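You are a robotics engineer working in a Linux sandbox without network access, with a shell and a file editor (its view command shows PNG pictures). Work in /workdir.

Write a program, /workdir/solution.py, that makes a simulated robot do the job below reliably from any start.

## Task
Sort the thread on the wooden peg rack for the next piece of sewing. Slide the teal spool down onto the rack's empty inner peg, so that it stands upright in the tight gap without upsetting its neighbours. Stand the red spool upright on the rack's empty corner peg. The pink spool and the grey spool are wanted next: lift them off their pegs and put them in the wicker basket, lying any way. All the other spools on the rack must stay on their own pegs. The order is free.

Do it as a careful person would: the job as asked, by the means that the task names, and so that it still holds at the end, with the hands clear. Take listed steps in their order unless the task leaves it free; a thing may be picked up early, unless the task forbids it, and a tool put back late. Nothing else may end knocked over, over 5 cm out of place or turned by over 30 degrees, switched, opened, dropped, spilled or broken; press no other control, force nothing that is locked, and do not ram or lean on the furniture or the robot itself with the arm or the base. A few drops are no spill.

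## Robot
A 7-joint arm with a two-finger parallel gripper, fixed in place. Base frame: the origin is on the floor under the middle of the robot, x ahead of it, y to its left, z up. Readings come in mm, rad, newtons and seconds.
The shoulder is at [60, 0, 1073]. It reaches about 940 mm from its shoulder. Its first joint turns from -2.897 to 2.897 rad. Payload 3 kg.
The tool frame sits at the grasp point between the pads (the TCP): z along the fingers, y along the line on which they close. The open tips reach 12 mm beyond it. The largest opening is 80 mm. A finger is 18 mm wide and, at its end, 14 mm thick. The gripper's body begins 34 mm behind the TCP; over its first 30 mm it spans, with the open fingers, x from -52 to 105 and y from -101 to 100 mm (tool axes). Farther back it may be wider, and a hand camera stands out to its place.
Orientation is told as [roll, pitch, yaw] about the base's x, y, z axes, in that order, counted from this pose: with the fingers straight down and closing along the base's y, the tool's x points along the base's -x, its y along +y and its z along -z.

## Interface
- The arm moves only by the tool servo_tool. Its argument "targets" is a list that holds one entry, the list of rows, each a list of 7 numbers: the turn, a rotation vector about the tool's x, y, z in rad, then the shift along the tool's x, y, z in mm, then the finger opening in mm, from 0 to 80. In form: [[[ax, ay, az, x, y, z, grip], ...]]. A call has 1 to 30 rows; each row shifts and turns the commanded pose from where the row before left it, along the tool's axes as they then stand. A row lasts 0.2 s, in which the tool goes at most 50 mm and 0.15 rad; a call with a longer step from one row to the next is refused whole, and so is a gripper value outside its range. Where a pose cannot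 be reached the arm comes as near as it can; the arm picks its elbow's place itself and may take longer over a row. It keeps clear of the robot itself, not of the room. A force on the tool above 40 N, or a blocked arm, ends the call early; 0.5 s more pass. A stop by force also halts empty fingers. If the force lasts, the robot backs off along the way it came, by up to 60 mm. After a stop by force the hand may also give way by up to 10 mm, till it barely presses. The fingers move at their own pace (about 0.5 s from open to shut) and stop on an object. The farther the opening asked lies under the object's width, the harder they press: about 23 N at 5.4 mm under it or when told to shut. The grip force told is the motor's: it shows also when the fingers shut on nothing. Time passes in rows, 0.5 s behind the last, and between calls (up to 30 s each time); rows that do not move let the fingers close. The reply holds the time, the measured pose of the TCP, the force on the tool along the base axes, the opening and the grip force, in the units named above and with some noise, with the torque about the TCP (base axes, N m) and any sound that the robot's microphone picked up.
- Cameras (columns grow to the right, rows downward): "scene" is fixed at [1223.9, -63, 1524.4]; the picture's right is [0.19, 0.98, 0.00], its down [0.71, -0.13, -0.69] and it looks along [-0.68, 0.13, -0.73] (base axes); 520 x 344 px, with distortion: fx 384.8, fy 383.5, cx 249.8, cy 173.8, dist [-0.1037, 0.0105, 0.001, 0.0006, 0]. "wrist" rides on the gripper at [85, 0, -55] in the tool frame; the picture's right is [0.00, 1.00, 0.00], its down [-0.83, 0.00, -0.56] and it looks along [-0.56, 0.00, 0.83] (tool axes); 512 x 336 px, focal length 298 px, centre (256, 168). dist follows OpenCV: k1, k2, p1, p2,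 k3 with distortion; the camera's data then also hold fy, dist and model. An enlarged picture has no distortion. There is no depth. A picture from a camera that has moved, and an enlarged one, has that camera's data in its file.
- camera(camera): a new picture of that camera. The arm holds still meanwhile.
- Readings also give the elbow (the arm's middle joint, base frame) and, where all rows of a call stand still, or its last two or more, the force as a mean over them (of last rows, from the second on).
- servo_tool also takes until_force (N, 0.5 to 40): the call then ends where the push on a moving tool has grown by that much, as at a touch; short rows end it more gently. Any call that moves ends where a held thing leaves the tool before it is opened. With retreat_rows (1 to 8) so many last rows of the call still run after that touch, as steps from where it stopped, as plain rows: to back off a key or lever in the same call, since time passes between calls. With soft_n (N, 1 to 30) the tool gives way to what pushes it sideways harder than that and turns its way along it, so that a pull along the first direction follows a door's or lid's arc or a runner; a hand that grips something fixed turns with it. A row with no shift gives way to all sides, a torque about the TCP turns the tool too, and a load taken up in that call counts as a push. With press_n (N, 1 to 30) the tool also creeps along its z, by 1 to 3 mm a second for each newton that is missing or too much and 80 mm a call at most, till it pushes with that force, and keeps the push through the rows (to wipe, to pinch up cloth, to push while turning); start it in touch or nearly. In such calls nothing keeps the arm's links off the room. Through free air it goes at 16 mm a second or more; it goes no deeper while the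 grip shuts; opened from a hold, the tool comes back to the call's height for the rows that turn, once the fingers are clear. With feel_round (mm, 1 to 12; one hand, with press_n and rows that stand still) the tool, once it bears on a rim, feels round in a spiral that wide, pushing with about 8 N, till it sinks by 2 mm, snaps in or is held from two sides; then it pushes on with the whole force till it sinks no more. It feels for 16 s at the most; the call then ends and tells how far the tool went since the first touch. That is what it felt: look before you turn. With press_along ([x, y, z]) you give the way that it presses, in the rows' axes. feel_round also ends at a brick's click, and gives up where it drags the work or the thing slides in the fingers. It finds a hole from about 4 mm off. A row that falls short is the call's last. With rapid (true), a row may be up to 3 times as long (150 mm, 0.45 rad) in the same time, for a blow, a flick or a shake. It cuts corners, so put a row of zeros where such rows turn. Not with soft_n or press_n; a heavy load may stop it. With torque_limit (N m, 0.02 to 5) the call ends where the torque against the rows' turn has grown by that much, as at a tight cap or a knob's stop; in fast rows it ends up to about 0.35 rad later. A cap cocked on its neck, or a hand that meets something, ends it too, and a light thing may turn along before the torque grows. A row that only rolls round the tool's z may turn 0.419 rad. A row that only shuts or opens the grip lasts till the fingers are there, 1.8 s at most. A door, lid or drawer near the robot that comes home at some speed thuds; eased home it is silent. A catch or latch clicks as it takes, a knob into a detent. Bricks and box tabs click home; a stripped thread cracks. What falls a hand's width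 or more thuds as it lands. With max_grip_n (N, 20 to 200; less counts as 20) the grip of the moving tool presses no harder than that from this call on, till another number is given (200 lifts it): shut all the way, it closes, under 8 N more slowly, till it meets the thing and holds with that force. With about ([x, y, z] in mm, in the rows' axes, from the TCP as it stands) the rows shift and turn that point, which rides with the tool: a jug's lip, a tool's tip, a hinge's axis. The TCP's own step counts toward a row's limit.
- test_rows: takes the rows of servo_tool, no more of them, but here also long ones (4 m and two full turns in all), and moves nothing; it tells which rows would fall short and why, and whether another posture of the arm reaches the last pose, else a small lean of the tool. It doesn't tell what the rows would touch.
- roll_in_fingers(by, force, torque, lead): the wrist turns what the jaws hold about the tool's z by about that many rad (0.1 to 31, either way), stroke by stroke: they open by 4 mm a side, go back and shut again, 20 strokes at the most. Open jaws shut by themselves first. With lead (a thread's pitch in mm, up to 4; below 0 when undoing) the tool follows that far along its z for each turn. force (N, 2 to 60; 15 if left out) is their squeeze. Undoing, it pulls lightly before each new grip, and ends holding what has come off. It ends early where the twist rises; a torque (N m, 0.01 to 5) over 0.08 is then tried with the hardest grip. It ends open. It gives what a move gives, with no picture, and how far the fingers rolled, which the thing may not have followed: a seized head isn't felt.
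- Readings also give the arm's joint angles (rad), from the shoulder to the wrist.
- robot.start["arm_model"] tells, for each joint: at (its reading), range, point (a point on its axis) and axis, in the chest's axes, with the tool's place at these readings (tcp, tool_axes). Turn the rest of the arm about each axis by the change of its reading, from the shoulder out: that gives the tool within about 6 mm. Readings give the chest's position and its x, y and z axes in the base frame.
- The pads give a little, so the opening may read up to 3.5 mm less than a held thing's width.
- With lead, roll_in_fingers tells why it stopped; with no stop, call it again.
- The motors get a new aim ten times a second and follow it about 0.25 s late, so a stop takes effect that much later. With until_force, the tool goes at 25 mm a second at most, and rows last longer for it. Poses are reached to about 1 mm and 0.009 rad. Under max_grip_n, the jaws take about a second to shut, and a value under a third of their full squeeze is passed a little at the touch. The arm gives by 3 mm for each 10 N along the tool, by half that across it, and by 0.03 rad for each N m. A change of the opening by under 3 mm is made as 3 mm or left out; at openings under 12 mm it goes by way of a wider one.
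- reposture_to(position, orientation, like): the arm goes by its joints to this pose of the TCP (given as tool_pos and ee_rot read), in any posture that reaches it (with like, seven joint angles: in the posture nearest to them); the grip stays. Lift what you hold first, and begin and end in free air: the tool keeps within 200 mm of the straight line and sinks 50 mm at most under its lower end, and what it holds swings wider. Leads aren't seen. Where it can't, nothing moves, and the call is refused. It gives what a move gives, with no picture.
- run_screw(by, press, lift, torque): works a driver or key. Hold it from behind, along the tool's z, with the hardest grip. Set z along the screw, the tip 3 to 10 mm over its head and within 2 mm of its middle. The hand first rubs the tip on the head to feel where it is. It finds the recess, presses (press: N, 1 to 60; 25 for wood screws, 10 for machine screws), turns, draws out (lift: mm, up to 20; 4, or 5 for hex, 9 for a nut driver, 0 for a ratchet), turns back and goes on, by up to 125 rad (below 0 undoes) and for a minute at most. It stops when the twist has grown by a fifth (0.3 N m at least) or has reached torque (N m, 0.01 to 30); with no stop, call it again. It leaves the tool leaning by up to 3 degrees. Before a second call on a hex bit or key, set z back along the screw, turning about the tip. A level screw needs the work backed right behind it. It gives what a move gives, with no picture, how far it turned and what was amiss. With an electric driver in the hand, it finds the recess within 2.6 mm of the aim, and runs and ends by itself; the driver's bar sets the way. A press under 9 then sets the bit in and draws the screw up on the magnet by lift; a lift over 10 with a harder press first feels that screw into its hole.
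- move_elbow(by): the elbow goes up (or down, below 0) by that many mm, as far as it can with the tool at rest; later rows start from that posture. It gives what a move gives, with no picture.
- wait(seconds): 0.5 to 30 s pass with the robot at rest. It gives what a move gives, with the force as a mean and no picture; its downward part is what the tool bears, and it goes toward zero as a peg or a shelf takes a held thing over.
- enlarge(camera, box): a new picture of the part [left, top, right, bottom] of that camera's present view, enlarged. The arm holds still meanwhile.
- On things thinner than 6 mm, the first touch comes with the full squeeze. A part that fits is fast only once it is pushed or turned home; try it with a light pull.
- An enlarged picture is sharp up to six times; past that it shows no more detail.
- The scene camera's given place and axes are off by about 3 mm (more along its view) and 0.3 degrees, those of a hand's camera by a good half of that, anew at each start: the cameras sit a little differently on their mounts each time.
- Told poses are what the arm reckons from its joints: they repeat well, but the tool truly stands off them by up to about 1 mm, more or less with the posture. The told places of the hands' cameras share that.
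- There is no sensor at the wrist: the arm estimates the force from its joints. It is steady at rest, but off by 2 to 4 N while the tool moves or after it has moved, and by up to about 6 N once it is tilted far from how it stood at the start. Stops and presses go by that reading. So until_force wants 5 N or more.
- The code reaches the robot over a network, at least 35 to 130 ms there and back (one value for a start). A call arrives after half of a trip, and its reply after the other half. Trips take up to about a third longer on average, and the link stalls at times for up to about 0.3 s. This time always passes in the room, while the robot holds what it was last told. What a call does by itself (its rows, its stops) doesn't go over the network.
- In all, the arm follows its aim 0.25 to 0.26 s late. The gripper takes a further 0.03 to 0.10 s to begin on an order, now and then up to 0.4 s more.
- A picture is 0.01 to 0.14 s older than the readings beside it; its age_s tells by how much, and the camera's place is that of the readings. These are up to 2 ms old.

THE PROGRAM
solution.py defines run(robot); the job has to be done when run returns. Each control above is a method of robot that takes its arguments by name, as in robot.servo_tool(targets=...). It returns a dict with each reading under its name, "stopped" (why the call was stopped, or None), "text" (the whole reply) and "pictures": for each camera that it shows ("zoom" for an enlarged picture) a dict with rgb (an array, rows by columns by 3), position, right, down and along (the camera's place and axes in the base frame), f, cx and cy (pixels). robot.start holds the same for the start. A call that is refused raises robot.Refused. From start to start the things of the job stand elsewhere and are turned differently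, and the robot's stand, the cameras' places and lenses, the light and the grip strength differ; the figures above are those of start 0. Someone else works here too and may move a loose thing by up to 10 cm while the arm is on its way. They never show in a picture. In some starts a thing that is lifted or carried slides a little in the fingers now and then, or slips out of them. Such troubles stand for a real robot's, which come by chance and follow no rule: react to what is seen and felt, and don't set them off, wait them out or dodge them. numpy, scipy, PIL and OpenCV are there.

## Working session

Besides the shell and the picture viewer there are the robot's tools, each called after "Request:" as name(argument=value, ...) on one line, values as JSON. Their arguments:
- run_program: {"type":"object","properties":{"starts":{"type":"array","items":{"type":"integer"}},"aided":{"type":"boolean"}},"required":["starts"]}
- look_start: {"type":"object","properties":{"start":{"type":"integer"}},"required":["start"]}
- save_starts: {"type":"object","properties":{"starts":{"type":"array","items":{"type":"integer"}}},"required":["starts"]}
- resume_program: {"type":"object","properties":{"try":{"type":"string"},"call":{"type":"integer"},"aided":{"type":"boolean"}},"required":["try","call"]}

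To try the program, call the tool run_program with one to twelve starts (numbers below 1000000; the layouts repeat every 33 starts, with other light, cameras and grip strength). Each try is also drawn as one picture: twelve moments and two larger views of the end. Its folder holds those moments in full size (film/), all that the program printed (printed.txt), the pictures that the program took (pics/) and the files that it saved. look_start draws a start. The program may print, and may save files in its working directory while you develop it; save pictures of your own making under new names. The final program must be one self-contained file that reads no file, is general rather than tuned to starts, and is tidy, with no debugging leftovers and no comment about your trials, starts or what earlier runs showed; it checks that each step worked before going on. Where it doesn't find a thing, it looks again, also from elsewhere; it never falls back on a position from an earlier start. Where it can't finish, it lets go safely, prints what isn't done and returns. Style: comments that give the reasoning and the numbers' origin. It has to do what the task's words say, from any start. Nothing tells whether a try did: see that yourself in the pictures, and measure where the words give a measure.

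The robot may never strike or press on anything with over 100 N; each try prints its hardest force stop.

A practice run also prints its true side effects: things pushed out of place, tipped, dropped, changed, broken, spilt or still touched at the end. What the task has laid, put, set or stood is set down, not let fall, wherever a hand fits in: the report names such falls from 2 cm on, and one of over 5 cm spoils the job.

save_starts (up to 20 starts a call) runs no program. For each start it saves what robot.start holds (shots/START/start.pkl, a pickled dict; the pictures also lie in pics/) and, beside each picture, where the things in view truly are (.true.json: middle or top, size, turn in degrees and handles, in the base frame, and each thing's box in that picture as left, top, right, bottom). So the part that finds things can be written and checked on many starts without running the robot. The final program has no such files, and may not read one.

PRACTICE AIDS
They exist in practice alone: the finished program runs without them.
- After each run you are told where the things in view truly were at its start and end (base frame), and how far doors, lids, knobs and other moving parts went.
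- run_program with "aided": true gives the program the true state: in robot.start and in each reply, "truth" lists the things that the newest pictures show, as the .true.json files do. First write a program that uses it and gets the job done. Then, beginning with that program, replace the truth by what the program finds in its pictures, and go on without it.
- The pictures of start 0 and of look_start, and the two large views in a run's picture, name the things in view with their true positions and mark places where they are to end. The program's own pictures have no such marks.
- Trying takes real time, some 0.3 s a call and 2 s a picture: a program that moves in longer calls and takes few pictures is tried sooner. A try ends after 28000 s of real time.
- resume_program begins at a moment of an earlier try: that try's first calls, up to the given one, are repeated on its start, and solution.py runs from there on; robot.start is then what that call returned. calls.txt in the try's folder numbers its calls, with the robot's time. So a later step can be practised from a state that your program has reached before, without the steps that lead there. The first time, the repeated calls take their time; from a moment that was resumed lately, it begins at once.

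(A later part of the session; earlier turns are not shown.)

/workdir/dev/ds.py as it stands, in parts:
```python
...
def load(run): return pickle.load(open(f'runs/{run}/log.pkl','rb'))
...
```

```bash
cd /workdir && cat src/f_plan.py
```

```text
# ------------------------------------------------------------------------------------------------
# Planning. A held spool is told in the tool's frame.
# ------------------------------------------------------------------------------------------------
GRIP_DEPTH = 5.0        # the TCP under a spool's top: deeper, and the camera would lose that end
# By how much the fingers open wider than the spool. The middle figure leaves 4 mm to it and 4 mm
# to its neighbour in the rack's other row.
WIDE_GAP, TIGHT_GAP, LEAST_GAP = 26.0, 8.0, 4.0
LEAST_ROOM = 1.0        # about the error in the places of the hand and the things
HEADROOM = 20.0         # under a carried spool: the 17 mm that the pads overlap it, and a margin
HEADINGS = np.radians(np.arange(0, 360, 10))
# At leans beyond these the camera or the housing meets the table before a spool stands on it.
LEAN_RANGE = np.radians((-46, 61))


def in_hand(spool, position, axes):
    return Spool(np.einsum("...i,...ij", spool.centre - position, axes), spool.axis @ axes)


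def by_its_ends(held):
    return abs(held.axis[1]) > 0.7


def held_width(held):
    return SPOOL_H if by_its_ends(held) else 2 * SPOOL_R


def upright_lean(held):
    return np.arctan2(held.axis[..., 0], -held.axis[..., 2])


def pose_grid(places, headings, leans):
    return make_pose(np.reshape(places, (-1, 1, 1, 3)), np.c_[headings], leans).reshape(-1, 5)


def ranked(options, rating, most=10):
    order = np.argsort(-rating)[:most]
    return options[order[np.isfinite(rating[order])]]


def rate(world, name, poses, opening, now):
    """Rates poses by the room round the arm, up to 20 mm, and by its ease. Unfit ones get -inf."""
    points, reach = arm_points(poses, opening), ease(poses)
    room = world.clearance(points, name)
    off_clutter = beyond(world.clutter(name)(points), points[..., 2] - CLUTTER_TOP).min(-1)
    rating = (np.minimum(room, 20) - 5 * np.maximum(3 - room, 0) + 0.4 * np.clip(off_clutter, -20, 20)
              + 0.2 * np.minimum(reach, 20) - 0.5 * np.abs(wrist_roll(poses) - wrist_roll(now)))
    return np.where((room > LEAST_ROOM) & (reach > 0), rating, -np.inf)


def viewpoint(target, height, heading, lean=0.0):
    """The pose that has the target in the wrist picture's middle, with the camera so high above it."""
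    axes = tool_axes(make_pose(target, heading, lean))
    sight = axes @ CAMERA_SIGHT
    return make_pose(target + sight * height / sight[..., 2:] - axes @ CAMERA, heading, lean)


def plan_views(world, target, height, heading, lean):
    """Viewpoints that are free and in reach; first those that see the target, near the wanted one."""
    turn, rise, tip = np.array(list(itertools.product(HEADINGS, (0, 40, 100), (0, 0.25)))).T
    poses = viewpoint(target, (height + rise)[:, None], heading + turn, lean + tip)
    sights = unit(carried(poses, CAMERA[None]) - target) * np.c_[np.arange(35, 140, 8)]
    blocked = world.clearance(target + sights, None) < 6
    # The sewing machine towers behind the rack, so the hand keeps to the robot's side of it.
    free = (world.clearance(arm_points(poses, 80), None) > 25) & (to_frame(world.rack, poses)[:, 1] < 130)
    rating = -np.abs(wrap(turn)) - rise / 150 - tip - 2 * blocked
    return ranked(poses, np.where(free & (ease(poses) > 0), rating, -np.inf))


def top_grasps(world, spool):
    """Poses and merits for taking a standing spool from above."""
    top = spool.centre + UP * (SPOOL_H / 2 - GRIP_DEPTH)
    poses = pose_grid(top, world.rack[2] + HEADINGS, np.radians(np.arange(-18, 19, 6)))
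    return poses, -60 * np.abs(poses[:, 4])


def side_grasps(spool):
    """Poses and merits for taking a spool across its axis, near either end or in the middle.

    The best ones lean, so that leaning the other way turns the spool by a right angle.
    """
    # In a tight place the fingers may close askew, as they turn the spool square to themselves.
    headings = np.arctan2(spool.axis[1], spool.axis[0]) + np.radians(grid((0, 180), range(-30, 31, 15)).sum(1))
    poses = pose_grid(spool.centre + np.c_[[-16, 0, 16]] * spool.axis,
                      HEADINGS[::3] if is_on_end(spool) else headings, np.radians(np.arange(-45, 61, 7.5)))
    # The pads stop short of the axis, so that their tips clear what the spool lies on.
    back = unit(np.cross(spool.axis, np.cross(spool.axis, tool_axes(poses)[..., 2])))
    poses = np.vstack([poses + np.pad(short * back, ((0, 0), (0, 2))) for short in (6, 8)])
    held = in_hand(spool, poses[:, :3], tool_axes(poses))
    lean, along = upright_lean(held), -np.sum(held.centre * held.axis, -1)
    if spool.axis[2] < -0.7:        # upside down, it has to be laid down first
        lean, along = lean - np.copysign(np.pi / 2, lean), -along
    turns = (lean > LEAN_RANGE[0]) & (lean < LEAN_RANGE[1]) & (along > SPOOL_H / 4)
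    extreme = np.maximum(np.abs(poses[:, 4]), turns * np.abs(lean))
    short = norm(np.cross(held.centre, held.axis))
    return poses, 40 * turns - 10 * extreme - short - 200 * np.abs(held.axis[:, 1])


def end_grasps(spool):
    """Poses and merits for taking a lying spool by its ends, as when it has rolled against something."""
    square = np.arctan2(spool.axis[1], spool.axis[0]) + np.pi / 2
    poses = pose_grid(spool.centre, square + np.array([0, np.pi]), np.radians(np.arange(-45, 61, 7.5)))
    offsets = np.array([(x, 0, -short) for x in (-5, 0, 5) for short in (5, 9)])
    poses = make_pose(carried(poses, offsets), poses[:, 3:4], poses[:, 4:]).reshape(-1, 5)
    return poses, -norm(poses[:, :3] - spool.centre) - 10 * np.abs(poses[:, 4]) - 10


def plan_grasps(world, name, failed, now):
    """Rows of a pose and an opening for taking a spool, the best first, unlike those that failed."""
    spool = world.spools[name]
    if is_upright(spool):
        kinds = [(top_grasps(world, spool), 2 * SPOOL_R)]
    else:
        kinds = [(side_grasps(spool), 2 * SPOOL_R)]
        if abs(spool.axis[2]) < 0.2:
            kinds.append((end_grasps(spool), SPOOL_H))
    options, ratings = [], []
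    for (poses, merit), width in kinds:
        for pose in failed:
            unlike = norm(wrap(poses[:, 3:] - pose[3:])) / 0.4 + norm(poses[:, :3] - pose[:3]) / 40
            merit = merit - 60 * np.exp(-unlike ** 2)
        for gap, bonus in ((WIDE_GAP, 6), (TIGHT_GAP, 0), (LEAST_GAP, -8)):
            fingers = carried(poses, np.vstack([finger_points(width + gap, side) for side in (-1, 1)]))
            rating = rate(world, name, poses, width + gap, now) + merit + bonus
            ratings.append(np.where(outside_spool(fingers, spool).min(1) > LEAST_ROOM, rating, -np.inf))
            options.append(np.c_[poses, np.full(len(poses), width + gap)])
    return ranked(np.vstack(options), np.concatenate(ratings), 30)


def settings(world, name, held, spots, headings, leans, now):
    """Poses at which a held spool rests on these spots; the spool at each, and their ratings."""
    poses = pose_grid(at_height(spots, 0), headings, leans)
    centres, axes = tool_axes(poses) @ held.centre, tool_axes(poses) @ held.axis
    poses[:, :2] -= centres[:, :2]
    poses[:, 2] = world.support(spots[0]) - carried(poses, spool_points(held))[..., 2].min(1)
    rating = rate(world, name, poses, held_width(held) + TIGHT_GAP, now)
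    return poses, Spool(poses[:, :3] + centres, axes), rating


def plan_on_peg(world, name, held, peg, now):
    poses, _, rating = settings(world, name, held, [world.peg(peg)], world.rack[2] + HEADINGS,
                                upright_lean(held), now)
    # With the camera over the rack, the neighbours that show where the peg is are in view.
    return ranked(poses, rating - 0.03 * norm(carried(poses, CAMERA[None])[:, 0, :2] - world.rack[:2]))


def plan_in_basket(world, name, held, now):
    """Poses for standing a spool in the basket, well away from the spools that are in it.

    The hand only fits in lengthwise, and not deep enough to lay a spool down.
    """
    spots = to_base(world.basket, grid(range(-50, 51, 10), range(-56, 57, 8)))
    headings = world.basket[2] + np.radians([-100, -90, -80, 80, 90, 100])
    poses, spool, rating = settings(world, name, held, spots, headings, upright_lean(held), now)
    space = np.min([norm(spool.centre - other.centre) for other in world.others(name)], axis=0)
    return ranked(poses, np.where(space > 2 * SPOOL_R + 8, rating + 0.6 * np.minimum(space, 90), -np.inf))


def plan_on_table(world, name, held, now):
    """Poses for putting a spool down on a bare stretch of table close by, upright if possible."""
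    clutter = world.clutter(name)

    def merit(spots):
        far = np.maximum(norm(spots - SHOULDER[:2]) - 680, 0)      # where the next grasp would be hard
        return -30 * world.exposure(spots, name, clutter) - 0.04 * norm(spots - now[:2]) - 0.2 * far

    spots = world.cells[::3, ::3][world.bare[::3, ::3]]
    gaps = np.min([gap for gap, _ in world.prisms(spots, name)], axis=0)
    spots = ranked(spots, np.where(np.minimum(gaps, clutter(spots)) > 36, merit(spots), -np.inf), 30)
    if len(spots) == 0:
        return []
    leans = wrap(upright_lean(held) + np.arange(4) * np.pi / 2)     # upright, level or upside down
    leans = 0.0 if by_its_ends(held) else leans[np.abs(leans) < np.radians(70)]
    poses, spool, rating = settings(world, name, held, spots, HEADINGS[::2], leans, now)
    # A spool laid down with its top toward the robot is the easiest to stand up afterwards.
    inward = -np.sum(spool.axis[:, :2] * unit(poses[:, :2] - SHOULDER[:2]), -1)
    return ranked(poses, rating + merit(spool.centre[:, :2]) + 60 * spool.axis[:, 2] + 15 * inward, 30)


def plan_carry(world, name, held, start, goal):
    """Poses that take a held spool round other things where that is short, and else over them."""
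    clutter = world.clutter(name)
    straight = np.linspace(start, between(start, goal, 50)[-1], 4)

    def lines(bends, count):
        corners = straight + np.pad(bends.reshape(-1, 2, 2), ((0, 0), (1, 1), (0, 3)))
        legs = np.linspace(corners[:, :-1], corners[:, 1:], count, endpoint=False, axis=2)
        return np.concatenate([legs.reshape(len(corners), -1, 5), corners[:, -1:]], 1)

    def score(bends):
        poses = lines(bends, 10)
        cost = 1 + 6 * world.exposure(poses, name, clutter) + np.maximum(-ease(poses), 0)
        return -np.sum((cost[:, 1:] + cost[:, :-1]) * norm(np.diff(poses[..., :2], axis=1)), 1)

    bends, _ = maximise(score, np.zeros(4), np.full(4, 60.0), draws=150)
    corners = lines(bends[None], 1)[0]
    poses = np.vstack([start] + [between(a, b, 8) for a, b in zip(corners, corners[1:])])
    points = np.hstack([arm_points(poses, held_width(held)), carried(poses, spool_points(held))])
    below = np.where(clutter(points) < 0, CLUTTER_TOP, TABLE_Z)
    for gap, top in world.prisms(points, name):
        below = np.where(gap < 12, np.maximum(below, top), below)
    needed = poses[:, 2] + (below + HEADROOM - points[..., 2]).max(1)
    # Slopes of 8 mm a step lead up to each height that is needed, and down from it.
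    steps = np.arange(len(poses))
    poses[:, 2] = (needed - 8 * np.maximum(np.abs(steps[:, None] - steps) - 1, 0)).max(1)
    poses[-1, 2] = max(poses[-1, 2], goal[2])
    return np.vstack([between(a, b, 15) for a, b in zip([start, *poses], poses)])
```

```bash
cd /workdir && cat src/g_eyes.py
```

```text
# ------------------------------------------------------------------------------------------------
# Looking about
# ------------------------------------------------------------------------------------------------
HAND_BOX = [156, 150, 356, 336]     # the part of the wrist picture that shows a held spool
# Where to look for a spool, in the rack's frame: in front of the rack, on it, beside and behind it.
SEARCH_SPOTS = np.array([(-130, -130), (130, -130), (0, 0), (260, 0), (-260, 0), (-130, 140),
                         (130, 140), (-390, -190), (-450, 100), (300, -200), (-600, -130)], float)
# Outline scores: a spool in the clear has 0.5 to 0.7, a half hidden one about 0.35.
HINT, SURE = 0.27, 0.36
PRINTED = 0.12      # the label's print is about 0.3 darker than the end, a plain end's grain 0.04


class Eyes:
    """Moves the wrist camera about and keeps the world up to date with what it sees."""

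    def __init__(self, robot, arm, world):
        self.robot, self.arm, self.world = robot, arm, world
        self.correction = np.zeros(6)
        self.white = None       # a spool's end, as the wrist camera sees it

    def look(self, box=None):
        arm = self.arm
        if box is None:
            picture = self.robot.camera(camera="wrist")["pictures"]["wrist"]
        else:
            picture = self.robot.enlarge(camera="wrist", box=box)["pictures"]["zoom"]
        view = View(picture, self.correction)
        view.hidden = view.covered(arm.position + finger_points(arm.width, side) @ arm.axes.T
                                   for side in (-1, 1))
        if self.world.table_colour is not None and box is None:
            self.world.note_bare(view)
        return view

    def zoom(self, view, point):
        """An enlarged picture of the part of the present view around a point."""
        half = np.minimum(45 / view.pixel_size(point) * np.array([1, 0.66]), view.size / 2)
        middle = np.clip(view.project(point), half, view.size - half)
        return self.look(np.r_[middle - half, middle + half].astype(int).tolist())

    def look_at(self, target, height, heading, lean=0.0):
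        """A picture from about this height and heading. None if the hand gets nowhere near."""
        pose = self.arm.first_reachable(plan_views(self.world, target, height, heading, lean),
                                        self.arm.route)
        if pose is None:
            return None
        self.arm.travel(pose)
        return self.look()

    def wide_views(self):
        """The scene picture, then wrist pictures from high up on an arc round the robot."""
        yield View(self.robot.camera(camera="scene")["pictures"]["scene"])
        for bearing in np.radians([25, 50, 75, 100, 0, -25, -50]):
            target = at_height(SHOULDER + 650 * flat(bearing), TABLE_Z)
            self.arm.travel(viewpoint(target, 420, bearing + np.pi))
            yield self.look()

    def survey_rack(self):
        """Finds the rack, calibrates the wrist camera on it, and tells its spools apart."""
        for wide in self.wide_views():
            rack, sightings = find_rack(end_candidates(wide, RACK_TOP), 5), []
            # From the front, then along the rack from beyond both its ends.
            for spot, height, turn in (((0, -20), 250, -90), ((-55, 0), 170, 180), ((55, 0), 170, 0)):
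                if rack is None:
                    break
                target = at_height(to_base(rack, spot), RACK_TOP)
                self.arm.travel(viewpoint(target, height, rack[2] + np.radians(turn)))
                view = self.look()
                ends = find_ends(view, RACK_TOP)
                tops = view.on_plane([end.pixel for end in ends], RACK_TOP)
                rack = rack if sightings else find_rack(tops, 3)
                pairs = [] if rack is None else match_pegs(rack, tops, 6)
                if len(pairs) < 4:
                    break
                sightings.append((view, {peg: ends[i] for i, peg in pairs}))
            if len(sightings) == 3:
                return self.read_rack(rack, sightings)
        raise Setback("the rack is not to be seen")

    def read_rack(self, rack, sightings):
        world, (front, front_ends) = self.world, sightings[0]
        self.correction, world.rack = calibrate(rack, sightings)
        self.white = np.median([end.white for end in front_ends.values()], axis=0)
        spools = {peg: standing(world.peg(peg), BOARD_Z) for _, ends in sightings for peg in ends}
        colours = {}
        for peg, spool in spools.items():
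            samples = np.vstack([thread_samples(view, spool, spools.values()) for view, _ in sightings])
            if len(samples):
                colours[peg] = 100 * np.median(samples, axis=0) / self.white
        names = name_spools(colours)
        if len(names) < 2:
            raise Setback("the pink and the grey spool were not both seen on the rack")
        world.spools = {names.get(peg, peg): spool for peg, spool in spools.items()}
        strip = at_height(to_base(world.rack, grid(range(-150, 151, 10), (-70, -90, -110))), TABLE_Z)
        world.table_colour = np.nanmedian(front.sample(strip, front.log_colour(1.0)), axis=0)
        for view, _ in sightings:
            world.note_bare(view)

    def survey_basket(self):
        """Finds the basket and what stands in it."""
        for wide in self.wide_views():
            rough = spot_basket(wide)
            if rough is not None and self.measure_basket(rough):
                return
        raise Setback("the basket is not to be seen")

    def measure_basket(self, basket):
        world = self.world
        for _ in range(3):
            # From the robot's side and across the basket, so that it lies lengthwise in the picture.
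            heading = world.rack[2] - np.pi / 2 + wrap(2 * (basket[2] - world.rack[2])) / 2
            # The lean makes the camera look nearly straight down, so that the rim is the outline.
            self.arm.travel(viewpoint(at_height(basket, BASKET_RIM), 320, heading, np.radians(22)))
            view = self.look()
            rough = spot_basket(view)
            if rough is None:
                return False
            fitted = fit_basket(view, rough)
            if fitted is not None and norm(fitted[:2] - basket[:2]) < 50:
                break
            basket = rough
        else:
            return False
        world.move_basket(fitted)
        top = BASKET_FLOOR + SPOOL_H
        for end in find_ends(view, top):
            spool = standing(view.on_plane(end.pixel, top), BASKET_FLOOR)
            is_new = all(norm(spool.centre - other.centre) > SPOOL_R for other in world.spools.values())
            # Gaps in the wicker are round and dark too, but the cane is not white.
            if is_new and world.outside_basket(spool.centre) < -25 and min(end.white / self.white) > 0.5:
                world.spools["in basket", len(world.spools)] = spool
        return True

    def standing_near(self, view, spool):
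        """A spool on its end about here, placed exactly by its bore. None if no bore shows."""
        top = self.world.support(spool.centre) + SPOOL_H
        xy = view.on_plane(view.project(spool.centre + UP * SPOOL_H / 2), top)
        end = measure_end(view, xy, top)
        return end and standing(view.on_plane(end.pixel, top), top - SPOOL_H)

    def seated(self, name, view, place):
        """The spool, if it sits on a peg near this place that no other spool has."""
        world = self.world
        for peg in world.free_pegs(name):
            if norm(world.peg(peg) - place[:2]) < 60:
                spool = self.standing_near(view, standing(world.peg(peg), BOARD_Z))
                if spool and world.peg_under(spool) == peg:
                    return spool
        return None

    def with_label(self, name, spool, views):
        """Turns a spool's axis to the labelled end, which each view may or may not show."""
        evidence = 0
        for view in views:
            fitted, quality = self.fit(name, [view], spool, (CLOSE, FINE))
            for sign in (-1, 1):
                dark = print_on_end(view, fitted, sign) if quality > HINT else None
                evidence += 0 if dark is None else sign * np.clip(dark - PRINTED, -0.08, 0.16)
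        return Spool(spool.centre, spool.axis * (-1 if evidence < 0 else 1))

    def fit(self, name, views, spool, stages, *penalty):
        return fit_spool(views, name, self.white, self.world.others(name), spool, stages, *penalty)

    def guesses(self, name, view, place, within):
        """The two likeliest poses of the spool near a place in a picture."""
        found = spot_spools(view, name, self.white, self.world.others(name), place, within)
        return [spool for quality, spool in found if quality > HINT][:2]

    def inspect(self, name, place):
        """Looks closely for the spool near a place. None if it is not there."""
        view = self.look_at(place, 150, self.arm.pose[3])
        if view is None:
            return None
        spool = self.seated(name, view, place)
        if spool:
            return spool
        guesses = self.guesses(name, view, place, 130)
        for guess in guesses[:1]:
            spool = abs(guess.axis[2]) > 0.95 and self.standing_near(view, guess)
            if spool and norm(spool.centre - guess.centre) < 25:
                return self.with_label(name, spool, [self.zoom(view, spool.centre)])
        # Any other pose takes more views: low ones onto both its ends, which also show the label.
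        for guess in guesses:
            views, zooms = [view], []
            for turn in (0, np.pi):
                heading = np.arctan2(guess.axis[1], guess.axis[0]) + turn
                more = self.look_at(guess.centre, 120, heading, np.radians(-12))
                if more:
                    views.append(more)
                    zooms.append(self.zoom(more, guess.centre))
            spool, quality = self.fit(name, views, guess, (WIDE, ROUGH, CLOSE))
            if quality > SURE and len(views) > 1:
                return self.with_label(name, spool, zooms)
        return None

    def locate(self, name):
        """Finds a spool: where it was last known to be, and else all round the rack and the basket."""
        world = self.world
        last = world.spools.pop(name, None)
        spots = np.vstack([to_base(world.rack, SEARCH_SPOTS), world.basket[:2]])
        if last:
            spots = np.vstack([last.centre[:2], spots[np.argsort(norm(spots - last.centre[:2]))]])

        def places():
            if last:
                yield last.centre
            # Looks from the side show what was hidden from the front, or seen only from above.
            for turn, spot in itertools.product(np.radians([-90, 180, 0]), at_height(spots, TABLE_Z)):
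                view = self.look_at(spot, 280, world.rack[2] + turn)
                if view:
                    yield from (guess.centre for guess in self.guesses(name, view, spot, 260))

        for place in places():
            spool = self.inspect(name, place)
            if spool:
                world.spools[name] = spool
                return True
        return False

    def recheck(self, name):
        """Makes sure from where the hand is that the spool is still in its place."""
        spool, view = self.world.spools[name], self.look()
        seen = self.standing_near(view, spool) if is_on_end(spool) else None
        if seen is None:
            def strayed(centres, axes):
                return 0.01 * (((centres - spool.centre)[:, 2] / 2) ** 2 + (norm(axes - spool.axis) / 0.08) ** 2)

            seen, quality = self.fit(name, [view], spool, (CLOSE, CLOSE), strayed)
            if quality < HINT or norm(seen.centre - spool.centre) > 5:
                raise Setback(f"the {name} spool is not where it was")
        self.world.spools[name] = Spool(at_height(seen.centre, spool.centre[2]), spool.axis)

    def read_hand(self, name, held):
        """The held spool's pose in the tool's frame, from a close picture."""
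        arm, view = self.arm, self.look(HAND_BOX)
        guess = Spool(arm.position + arm.axes @ held.centre, arm.axes @ held.axis)
        along = np.clip((arm.position + arm.axes[:, 2] * TIP / 3 - guess.centre) @ guess.axis, -20, 20)
        pinched = guess.centre + along * guess.axis

        def unlikely(centres, axes):
            # One picture tells depth poorly. But the pads keep the spool in their middle and square
            # to them, so it mostly can only slide down, or swing round the place where it is pinched.
            now = in_hand(Spool(centres, axes), arm.position, arm.axes)
            sideways = norm((centres + along * axes - pinched)[:, :2])
            return (0.005 * ((now.centre[:, 1] / 2) ** 2 + (now.axis[:, 1] / 0.02) ** 2)
                    + 0.02 * np.log1p((sideways / 0.5) ** 2)
                    + 0.005 * np.log1p((norm(axes - guess.axis) / 0.04) ** 2))

        spool, quality = self.fit(name, [view], guess, (ROUGH, CLOSE, FINE), unlikely)
        return in_hand(spool, arm.position, arm.axes) if quality > HINT else held
```

```bash
cd /workdir && cat src/h_job.py; cat dev/wrap.py dev/build.sh
```

```text
# ------------------------------------------------------------------------------------------------
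# The job
# ------------------------------------------------------------------------------------------------
ROUNDS = 14     # of finding and moving one spool; a single fall can take three of them


class Job:
    def __init__(self, robot):
        self.arm, self.world = Arm(robot), World()
        self.eyes = Eyes(robot, self.arm, self.world)
        self.goals = {}     # the peg for each spool, or None for the basket
        self.held = None    # in the tool's frame

    def survey(self):
        self.eyes.survey_rack()
        empty = self.world.free_pegs(None)
        corner, inner = empty & set(CORNER_PEGS), empty - set(CORNER_PEGS)
        if len(corner) != 1 or len(inner) != 1:
            raise Setback("the rack does not show one empty corner peg and one empty inner peg")
        self.eyes.survey_basket()
        # The teal spool is looked for last, as it is the first to be moved.
        self.eyes.locate("red")
        self.goals = {"teal": inner.pop(), "red": corner.pop(), "pink": None, "grey": None}

    def is_home(self, name):
        spool = self.world.spools.get(name)
        if spool is None:
            return False
        if self.goals[name] is None:
            return self.world.outside_basket(spool.centre) < -BASKET_WALL and spool.centre[2] < BASKET_RIM
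        return self.world.peg_under(spool) == self.goals[name]

    def pick(self, name):
        arm, world = self.arm, self.world
        planned_for = world.spools[name].centre
        grasp = arm.first_reachable(plan_grasps(world, name, arm.pose),
                                    lambda row: arm.route(raised(row[:5], 90)) + [row[:5]])
        if grasp is None:
            raise Setback(f"the hand does not fit round the {name} spool")
        pose, arm.opening = grasp[:5], grasp[5]
        # It is looked at again on the way down, the last time with the fingertips just over it.
        for height in (90, 24):
            arm.travel(raised(pose, height))
            self.eyes.recheck(name)
            pose[:3] += world.spools[name].centre - planned_for
            planned_for = world.spools[name].centre
        arm.shift((pose[:3] - arm.position) * (1, 1, 0), 5)
        arm.feel_down(arm.position[2] - pose[2])
        if arm.position[2] > pose[2] + 4:
            raise Setback(f"the hand met something on its way to the {name} spool")
        arm.jaws(0)
        if not arm.holding:
            raise Setback(f"the fingers did not close on the {name} spool")
        # The pads bring it to their middle and square to themselves.
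        centre, axis = in_hand(world.spools[name], arm.position, arm.axes)
        self.held = Spool(centre * (1, 0, 1), unit(axis * (1, 0, 1)))

    def track(self, name):
        """Notes where the held spool is now, which is where to look for it if it is gone."""
        arm = self.arm
        centre = arm.position + arm.axes @ self.held.centre
        if not arm.holding:
            self.held = None
            self.world.spools[name] = standing(centre, self.world.support(centre))
            raise Setback(f"the {name} spool slipped out of the fingers")
        self.world.spools[name] = Spool(centre, arm.axes @ self.held.axis)

    def lowest(self, name):
        self.track(name)
        return spool_points(self.world.spools[name])[:, 2].min()

    def carry(self, name, settings, hover):
        """Takes the held spool to `hover` mm above the first of these poses that can be reached."""
        arm = self.arm
        goal = arm.first_reachable(settings, lambda pose: arm.route(raised(pose, hover)) + [pose])
        if goal is None:
            raise Setback(f"the hand does not fit where the {name} spool is to go")
        arrived = arm.follow(plan_carry(self.world, name, self.held, arm.pose, raised(goal, hover)))
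        self.track(name)
        if not arrived:
            raise Setback("the arm did not get where it was sent")
        self.held = self.eyes.read_hand(name, self.held)

    def let_go(self):
        self.arm.jaws(TIGHT_OPENING)
        self.held = None
        self.arm.shift(UP * 60, 10)

    def set_down(self, name, plan):
        """Puts the held spool down on the table or in the basket, lowering it till it is borne."""
        self.carry(name, plan(self.world, name, self.held, self.arm.pose), HEADROOM)
        support = self.world.support(self.world.spools[name].centre)
        touched = self.arm.feel_down(self.lowest(name) - support + 8)
        if self.lowest(name) > support + 18 or not touched:
            raise Setback(f"the {name} spool did not come to rest where it should")
        self.let_go()

    def put_on_peg(self, name, peg):
        arm, world = self.arm, self.world
        for attempt in range(8):
            self.carry(name, plan_on_peg(world, name, self.held, peg, arm.pose),
                       RACK_TOP + HEADROOM - BOARD_Z)
            untouched = [key for key in world.spools if isinstance(key, int)]
            rack = refit_rack(self.eyes.look(), world.rack, untouched)
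            if rack is None:
                raise Setback("the rack is not where it was")
            world.move_rack(rack)
            if abs(upright_lean(self.held)) > 0.4:
                raise Setback(f"the {name} spool has turned in the fingers")
            if abs(upright_lean(self.held) - arm.pose[4]) > 0.04 and attempt < 4:
                continue
            # The bore has 0.8 mm of play round the peg. After a miss, the aim goes round in a ring.
            aim = at_height(world.peg(peg), PEG_TOP + 5) + 1.2 * min(attempt, 1) * flat(attempt * 2.4)
            for _ in range(4):
                foot = arm.position + arm.axes @ (self.held.centre - self.held.axis * SPOOL_H / 2)
                if norm((aim - foot)[:2]) < 0.6 and foot[2] < aim[2] + 2:
                    break
                arm.shift(aim - foot, 6)
            touched = arm.feel_down(self.lowest(name) - BOARD_Z + 6)
            if self.lowest(name) < (BOARD_Z + PEG_TOP) / 2 and touched:
                return self.let_go()
        raise Setback(f"the {name} spool did not go onto its peg")

    def move_spool(self, name):
        spool = self.world.spools[name]
        self.pick(name)
        if not (is_on_end(spool) and spool.axis[2] > 0):
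            self.set_down(name, plan_on_table)
        elif self.goals[name] is None:
            self.set_down(name, plan_in_basket)
        else:
            self.put_on_peg(name, self.goals[name])

    def clear_off(self, name):
        """Ends with an empty hand in free air. What is still held is set down on the table first."""
        arm = self.arm
        if self.held is not None:
            try:
                self.set_down(name, plan_on_table)
            except Setback:
                if arm.holding:     # then right here, on whatever is under it
                    arm.feel_down(arm.position[2] - TABLE_Z)
        self.held = None
        arm.jaws(min(max(arm.width + 8 * (arm.opening == 0), TIGHT_OPENING), 80))
        arm.shift(UP * max(TRAVEL_Z - arm.position[2], 0), 20)

    def sort(self, name):
        for _ in range(ROUNDS):
            try:
                if not self.eyes.locate(name) or self.is_home(name):
                    return
                self.move_spool(name)
            except Setback as setback:
                print(f"{setback}; looking again")
                self.clear_off(name)


def run(robot):
    job = Job(robot)
    job.survey()
    for name in job.goals:
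        job.sort(name)
    job.clear_off(None)
    print({name: bool(job.is_home(name)) for name in job.goals})


# ======================= DEV ONLY =======================
import pickle as _pk, sys as _sys, traceback as _tb, time as _time
np.set_printoptions(precision=1, suppress=True, linewidth=220)
_LOG, _NOTES, _JOB, _MOVES = [], [], [], []
def _f(x):
    if isinstance(x, Spool): return 'S(%s %s)' % (np.round(x.centre, 1), np.round(x.axis, 3).tolist())
    if isinstance(x, (float, np.floating)): return '%.2f' % x
    if isinstance(x, (tuple, list)): return '(' + ', '.join(map(_f, x[:4])) + ')'
    if isinstance(x, View): return 'V%s' % getattr(x, 'n', '?')
    if isinstance(x, np.ndarray): return str(np.round(x, 2).tolist()) if x.size < 8 else 'arr%s' % (x.shape,)
    if isinstance(x, (Job, Eyes, World, Arm)) or callable(x): return ''
    return str(x)[:60]
def _note(*a): _NOTES.append(' '.join(map(str, a)))
def _stack():
    f = _sys._getframe(2); out = []
    while f:
        if not f.f_code.co_name.startswith(('_', '<')) and f.f_code.co_name not in ('run',) and f.f_globals is globals(): out.append(f.f_code.co_name)
        f = f.f_back
    return '/'.join(out[::-1])
class _Rob:
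    def __init__(s, r): s.r = r; s.start = r.start; s.Refused = r.Refused; s.n = 0; s.npic = 0
    def __getattr__(s, k):
        def _call(**kw):
            rep = getattr(s.r, k)(**kw); s.n += 1; st = _stack()
            if k in ('camera', 'enlarge'):
                j = _JOB[0]; pic = list(rep['pictures'].values())[0]
                _LOG.append(dict(tag=st.split('/', 1)[-1], pic=pic, truth=rep.get('truth'), p=j.arm.position, R=j.arm.axes, grip=j.arm.width, cor=j.eyes.correction,
                    spools={n: tuple(t) for n, t in j.world.spools.items()}, rack=j.world.rack, basket=j.world.basket,
                    held=j.held and tuple(j.held), name=_CUR[0], white=j.eyes.white))
                _note('  #%d PIC %d %s' % (s.n, len(_LOG) - 1, st))
            elif k == 'test_rows':
                if 'short' in rep['text']: _note('  #%d test' % s.n, rep['text'][:150])
            else:
                _MOVES.append({q: v for q, v in rep.items() if q not in ('pictures', 'text', 'truth')})
                _note('  #%d mv' % s.n, st[-40:], rep['t'], rep['tool_pos'], 'F', rep['force'], 'g', rep['grip_width'], rep['grip_force'], (rep['stopped'] or '')[:70],
                      *[l[:110] for l in rep['text'].split('\n') if 'heard' in l or 'as far as' in l])
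            return rep
        return _call
_CUR = [None]
def _trace(owner, k):
    fn = owner[k] if isinstance(owner, dict) else getattr(owner, k)
    def _w(*a, **kw):
        if k == 'sort': _CUR[0] = a[1]
        if k == 'locate': _CUR[0] = a[1]
        t = _time.process_time()
        try: r = fn(*a, **kw)
        except Setback as e:
            _note(k, 'SETBACK', e); raise
        if k == 'print_on_end' and r is None: return r
        _note(k, *[_f(x) for x in a if _f(x) and not isinstance(x, (list, View))][:2], '->', _f(r), '%.1fs' % (_time.process_time() - t) if _time.process_time() - t > 1.5 else '')
        return r
    if isinstance(owner, dict): owner[k] = _w
    else: setattr(owner, k, _w)
for _k in ('spot_spools', 'fit_basket', 'refit_rack', 'calibrate', 'print_on_end'): _trace(globals(), _k)
for _k in ('inspect', 'locate', 'recheck', 'read_hand'): _trace(Eyes, _k)
for _k in ('pick', 'set_down', 'put_on_peg', 'sort', 'carry'): _trace(Job, _k)
_ns = name_spools
def name_spools(c):
    r = _ns(c); _note('colours', {k: np.round(v).astype(int).tolist() for k, v in sorted(c.items())}, r); return r
_fs = fit_spool
def fit_spool(*a, **k):
    r = _fs(*a, **k)
    if _sys._getframe(1).f_code.co_name != 'spot_spools': _note('    fit', _f(r))
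    return r
_ji = Job.__init__
def _init(s, r): _ji(s, r); _JOB[:] = [s]
Job.__init__ = _init
_run = run
def run(robot):
    try: _run(_Rob(robot))
    except Exception:
        _note(_tb.format_exc()); print(_tb.format_exc()[-700:])
    finally:
        _pk.dump(_LOG, open('log.pkl', 'wb')); _pk.dump(_MOVES, open('moves.pkl', 'wb')); open('notes.txt', 'w').write('\n'.join(_NOTES) + '\n')
        if _JOB: cv2.imwrite('bare.png', _JOB[0].world.bare.astype(np.uint8) * 255)
#!/bin/bash
# usage: build.sh [final | extra dev files]
cd /workdir
python3 - "$@" <<'P'
import glob,sys
s='\n\n\n'.join(open(f).read().strip('\n') for f in sorted(glob.glob('src/*.py')))+'\n'
open('dev/core.py','w').write(s)
if sys.argv[1:]!=['final']:
    s+=open('dev/wrap.py').read()+''.join(open(f).read() for f in sys.argv[1:])
compile(s,'solution.py','exec'); open('solution.py','w').write(s); print(len(s.split('\n')),'lines')
P
```

```bash
cd /workdir && python3 -c "
import json,glob,numpy as np
L=json.load(open('dev/layouts.json'))
print(type(L), len(L))
k=list(L)[0] if isinstance(L,dict) else 0
print(json.dumps(L[k])[:1500])
"; ls shots/0 shots/0/pics; cat dev/show.py; cat dev/exp_drop.py; cat dev/exp_ins.py
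```

```text
<class 'dict'> 33
{"rack": [777.9741340859454, 127.55277784863586], "yaw": -0.7853981633974483, "loose": [[838.0, -157.0, 774.0], [595.0, 182.0, 774.0]], "basket": [354.0, 431.0, 800.0], "byaw": 123.0}
shots/0:
pics
start.pkl

shots/0/pics:
000_scene.json
000_scene.png
000_scene.true.json
000_wrist.json
000_wrist.png
000_wrist.true.json
import pickle,sys,cv2,numpy as np,re
# usage: show.py cols scale regex run...
cols=int(sys.argv[1]); sc=float(sys.argv[2]); pat=sys.argv[3]
ims=[]
for run in sys.argv[4:]:
    for i,e in enumerate(pickle.load(open(f'runs/{run}/log.pkl','rb'))):
        if 'pic' in e and re.search(pat,'%d:%s'%(i,e['tag'])):
            im=e['pic']['rgb'][:,:,::-1]
            k=min(520/im.shape[1],344/im.shape[0]); im=cv2.resize(im,None,fx=k,fy=k,interpolation=cv2.INTER_AREA)
            o=np.zeros((346,522,3),np.uint8); o[:im.shape[0],:im.shape[1]]=im[:346,:522]
            o=cv2.resize(o,None,fx=sc,fy=sc,interpolation=cv2.INTER_AREA)
            cv2.putText(o,'%s %d %s'%(run[-3:],i,e['tag']),(3,14),0,0.45,(0,255,255),1); ims.append(o)
print(len(ims))
while len(ims)%cols: ims.append(ims[0]*0)
cv2.imwrite('dev/t.png',np.vstack([np.hstack(ims[i:i+cols]) for i in range(0,len(ims),cols)]))

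def _things(t): return t['things'] if isinstance(t, dict) else t
def _run(robot):
    job = Job(robot); job.survey(); arm, w, eyes = job.arm, job.world, job.eyes
    rng = np.random.default_rng(int(abs(robot.start['tool_pos'][0]) * 10))
    # pictures for telling grey from white
    t = at_height(to_base(w.rack, (100, 0)), 800)
    for turn in (0, -0.8):
        eyes.look_at(t, 130, w.rack[2] + turn); _LOG[-1]['tag'] = 'neutral'
        eyes.look([156, 100, 356, 236]); _LOG[-1]['tag'] = 'neutral z'
    places = ['table', 'near', 'rack', 'basket']; rng.shuffle(places)
    for name, place in zip(['teal', 'red', 'pink', 'grey'], places):
        _CUR[0] = name
        try:
            if eyes.locate(name) is None: continue
            job.pick(name)
            lean = rng.uniform(0.4, 0.7); h = w.rack[2] + rng.uniform(-2.5, 0.5)
            xy, z = {'table': (to_base(w.rack, (rng.uniform(-100, 150), -120)), 812), 'near': (to_base(w.rack, (rng.uniform(-100, 100), -75)), 815),
                     'rack': (to_base(w.rack, (rng.choice([20, -100, 0]) + rng.uniform(-8, 8), rng.uniform(-30, 20))), 868), 'basket': (to_base(w.basket, (rng.choice([-95, 90]), rng.uniform(-30, 30))), 900)}[place]
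            if place in ('rack', 'basket'): lean = rng.uniform(0, .3)
            p = make_pose(at_height(xy - 20 * np.sin(lean) * flat(h)[:2], z), h, lean)
            arm.shift(UP * 110, 20); arm.travel(p); arm.jaws(60); job.held = None; arm.shift(UP * 100, 30); robot.wait(seconds=2)
        except Setback as e:
            _note('setback', e); arm.jaws(60); arm.shift(UP * 60, 30); continue
        w.spools.pop(name)
        eyes.look_at(at_height(xy, 760), 300, w.rack[2] - np.pi / 2); _LOG[-1]['tag'] = 'far ' + place
        sp = [x for x in _things(_LOG[-1]['truth']) if x['name'] == 'thread spool' and all(norm(np.array(x['centre']) - o.centre) > 6 for o in w.spools.values())]
        sp = sorted(sp, key=lambda x: norm(np.array(x['centre'][:2]) - xy))
        print(name, place, sp[:1])
        if not sp or sp[0]['centre'][2] < 700: continue
        c = np.array(sp[0]['centre'], float); _LOG[-1]['c'] = c
        for hgt, turn in ((300, np.pi), (150, 0), (150, -np.pi / 2), (150, np.pi), (130, np.pi / 2)):
            try: v = eyes.look_at(c + rng.uniform(-20, 20, 3) * (1, 1, 0), hgt, w.rack[2] + turn)
            except Setback: continue
            _LOG[-1]['tag'] = ('far ' if hgt > 200 else 'close ') + place; _LOG[-1]['c'] = c
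            if hgt < 200 and turn in (0, np.pi):
                u = v.project(c); eyes.look([int(np.clip(u[0] - 75, 0, 362)), int(np.clip(u[1] - 50, 0, 236)), int(np.clip(u[0] + 75, 150, 512)), int(np.clip(u[1] + 50, 100, 336))]); _LOG[-1]['tag'] = 'zoom ' + place; _LOG[-1]['c'] = c
        w.spools[name + 'x'] = Spool(c, UP)

def _run(robot):
    job = Job(robot); arm, world, eyes = job.arm, job.world, job.eyes
    job.survey()
    for name, mode in (('teal', 'plain'), ('red', 'round')):
        peg = job.goals[name]
        eyes.locate(name); job.pick(name); eyes.look(HAND_BOX); h0 = job.held
        offs = [(0,0),(1,0),(-1,0),(0,1),(0,-1),(1.6,0),(-1.6,0),(0,1.6),(0,-1.6),(0,0)] if mode == 'plain' else [(0,0),(2,0),(-2,0),(0,2),(0,-2),(3,0),(-3,0),(0,3)]
        for off in offs:
            job.carry(name, plan_on_peg(world, name, job.held, peg, arm.pose), RACK_TOP + HEADROOM - BOARD_Z)
            rack = refit_rack(eyes.look(), world.rack, [k for k in world.spools if isinstance(k, int)]); world.move_rack(rack)
            top = at_height(world.peg(peg), PEG_TOP + 5); aim = top + arm.axes @ np.r_[off, 0]
            foot = lambda h: arm.position + arm.axes @ (h.centre - h.axis * SPOOL_H / 2)
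            for _ in range(6):
                if norm((aim - foot(job.held))[:2]) < 0.35 and foot(job.held)[2] < aim[2] + 2: break
                arm.shift(aim - foot(job.held), 6)
            o = (foot(job.held) - top) @ arm.axes; o0 = (foot(h0) - top) @ arm.axes
            if mode == 'plain':
                t = arm.feel_down(14); txt = ''
            else:
                rep = robot.servo_tool(targets=[arm.rows([arm.aim] * 5)], press_n=8, feel_round=4); arm.read(rep); arm.aim = arm.position, arm.axes; t = rep['t']; txt = rep['stopped']
                _note(rep['text'][:900])
            o1 = (foot(job.held) - top) @ arm.axes
            line = f"{name} want {off} off {o[:2]} off0 {o0[:2]} end {o1} held {_f(job.held)} {t} {txt}"; _note('RES', line)
            arm.shift(UP * (RACK_TOP + 20 - foot(job.held)[2]), 8)
        job.clear_off(name)
```

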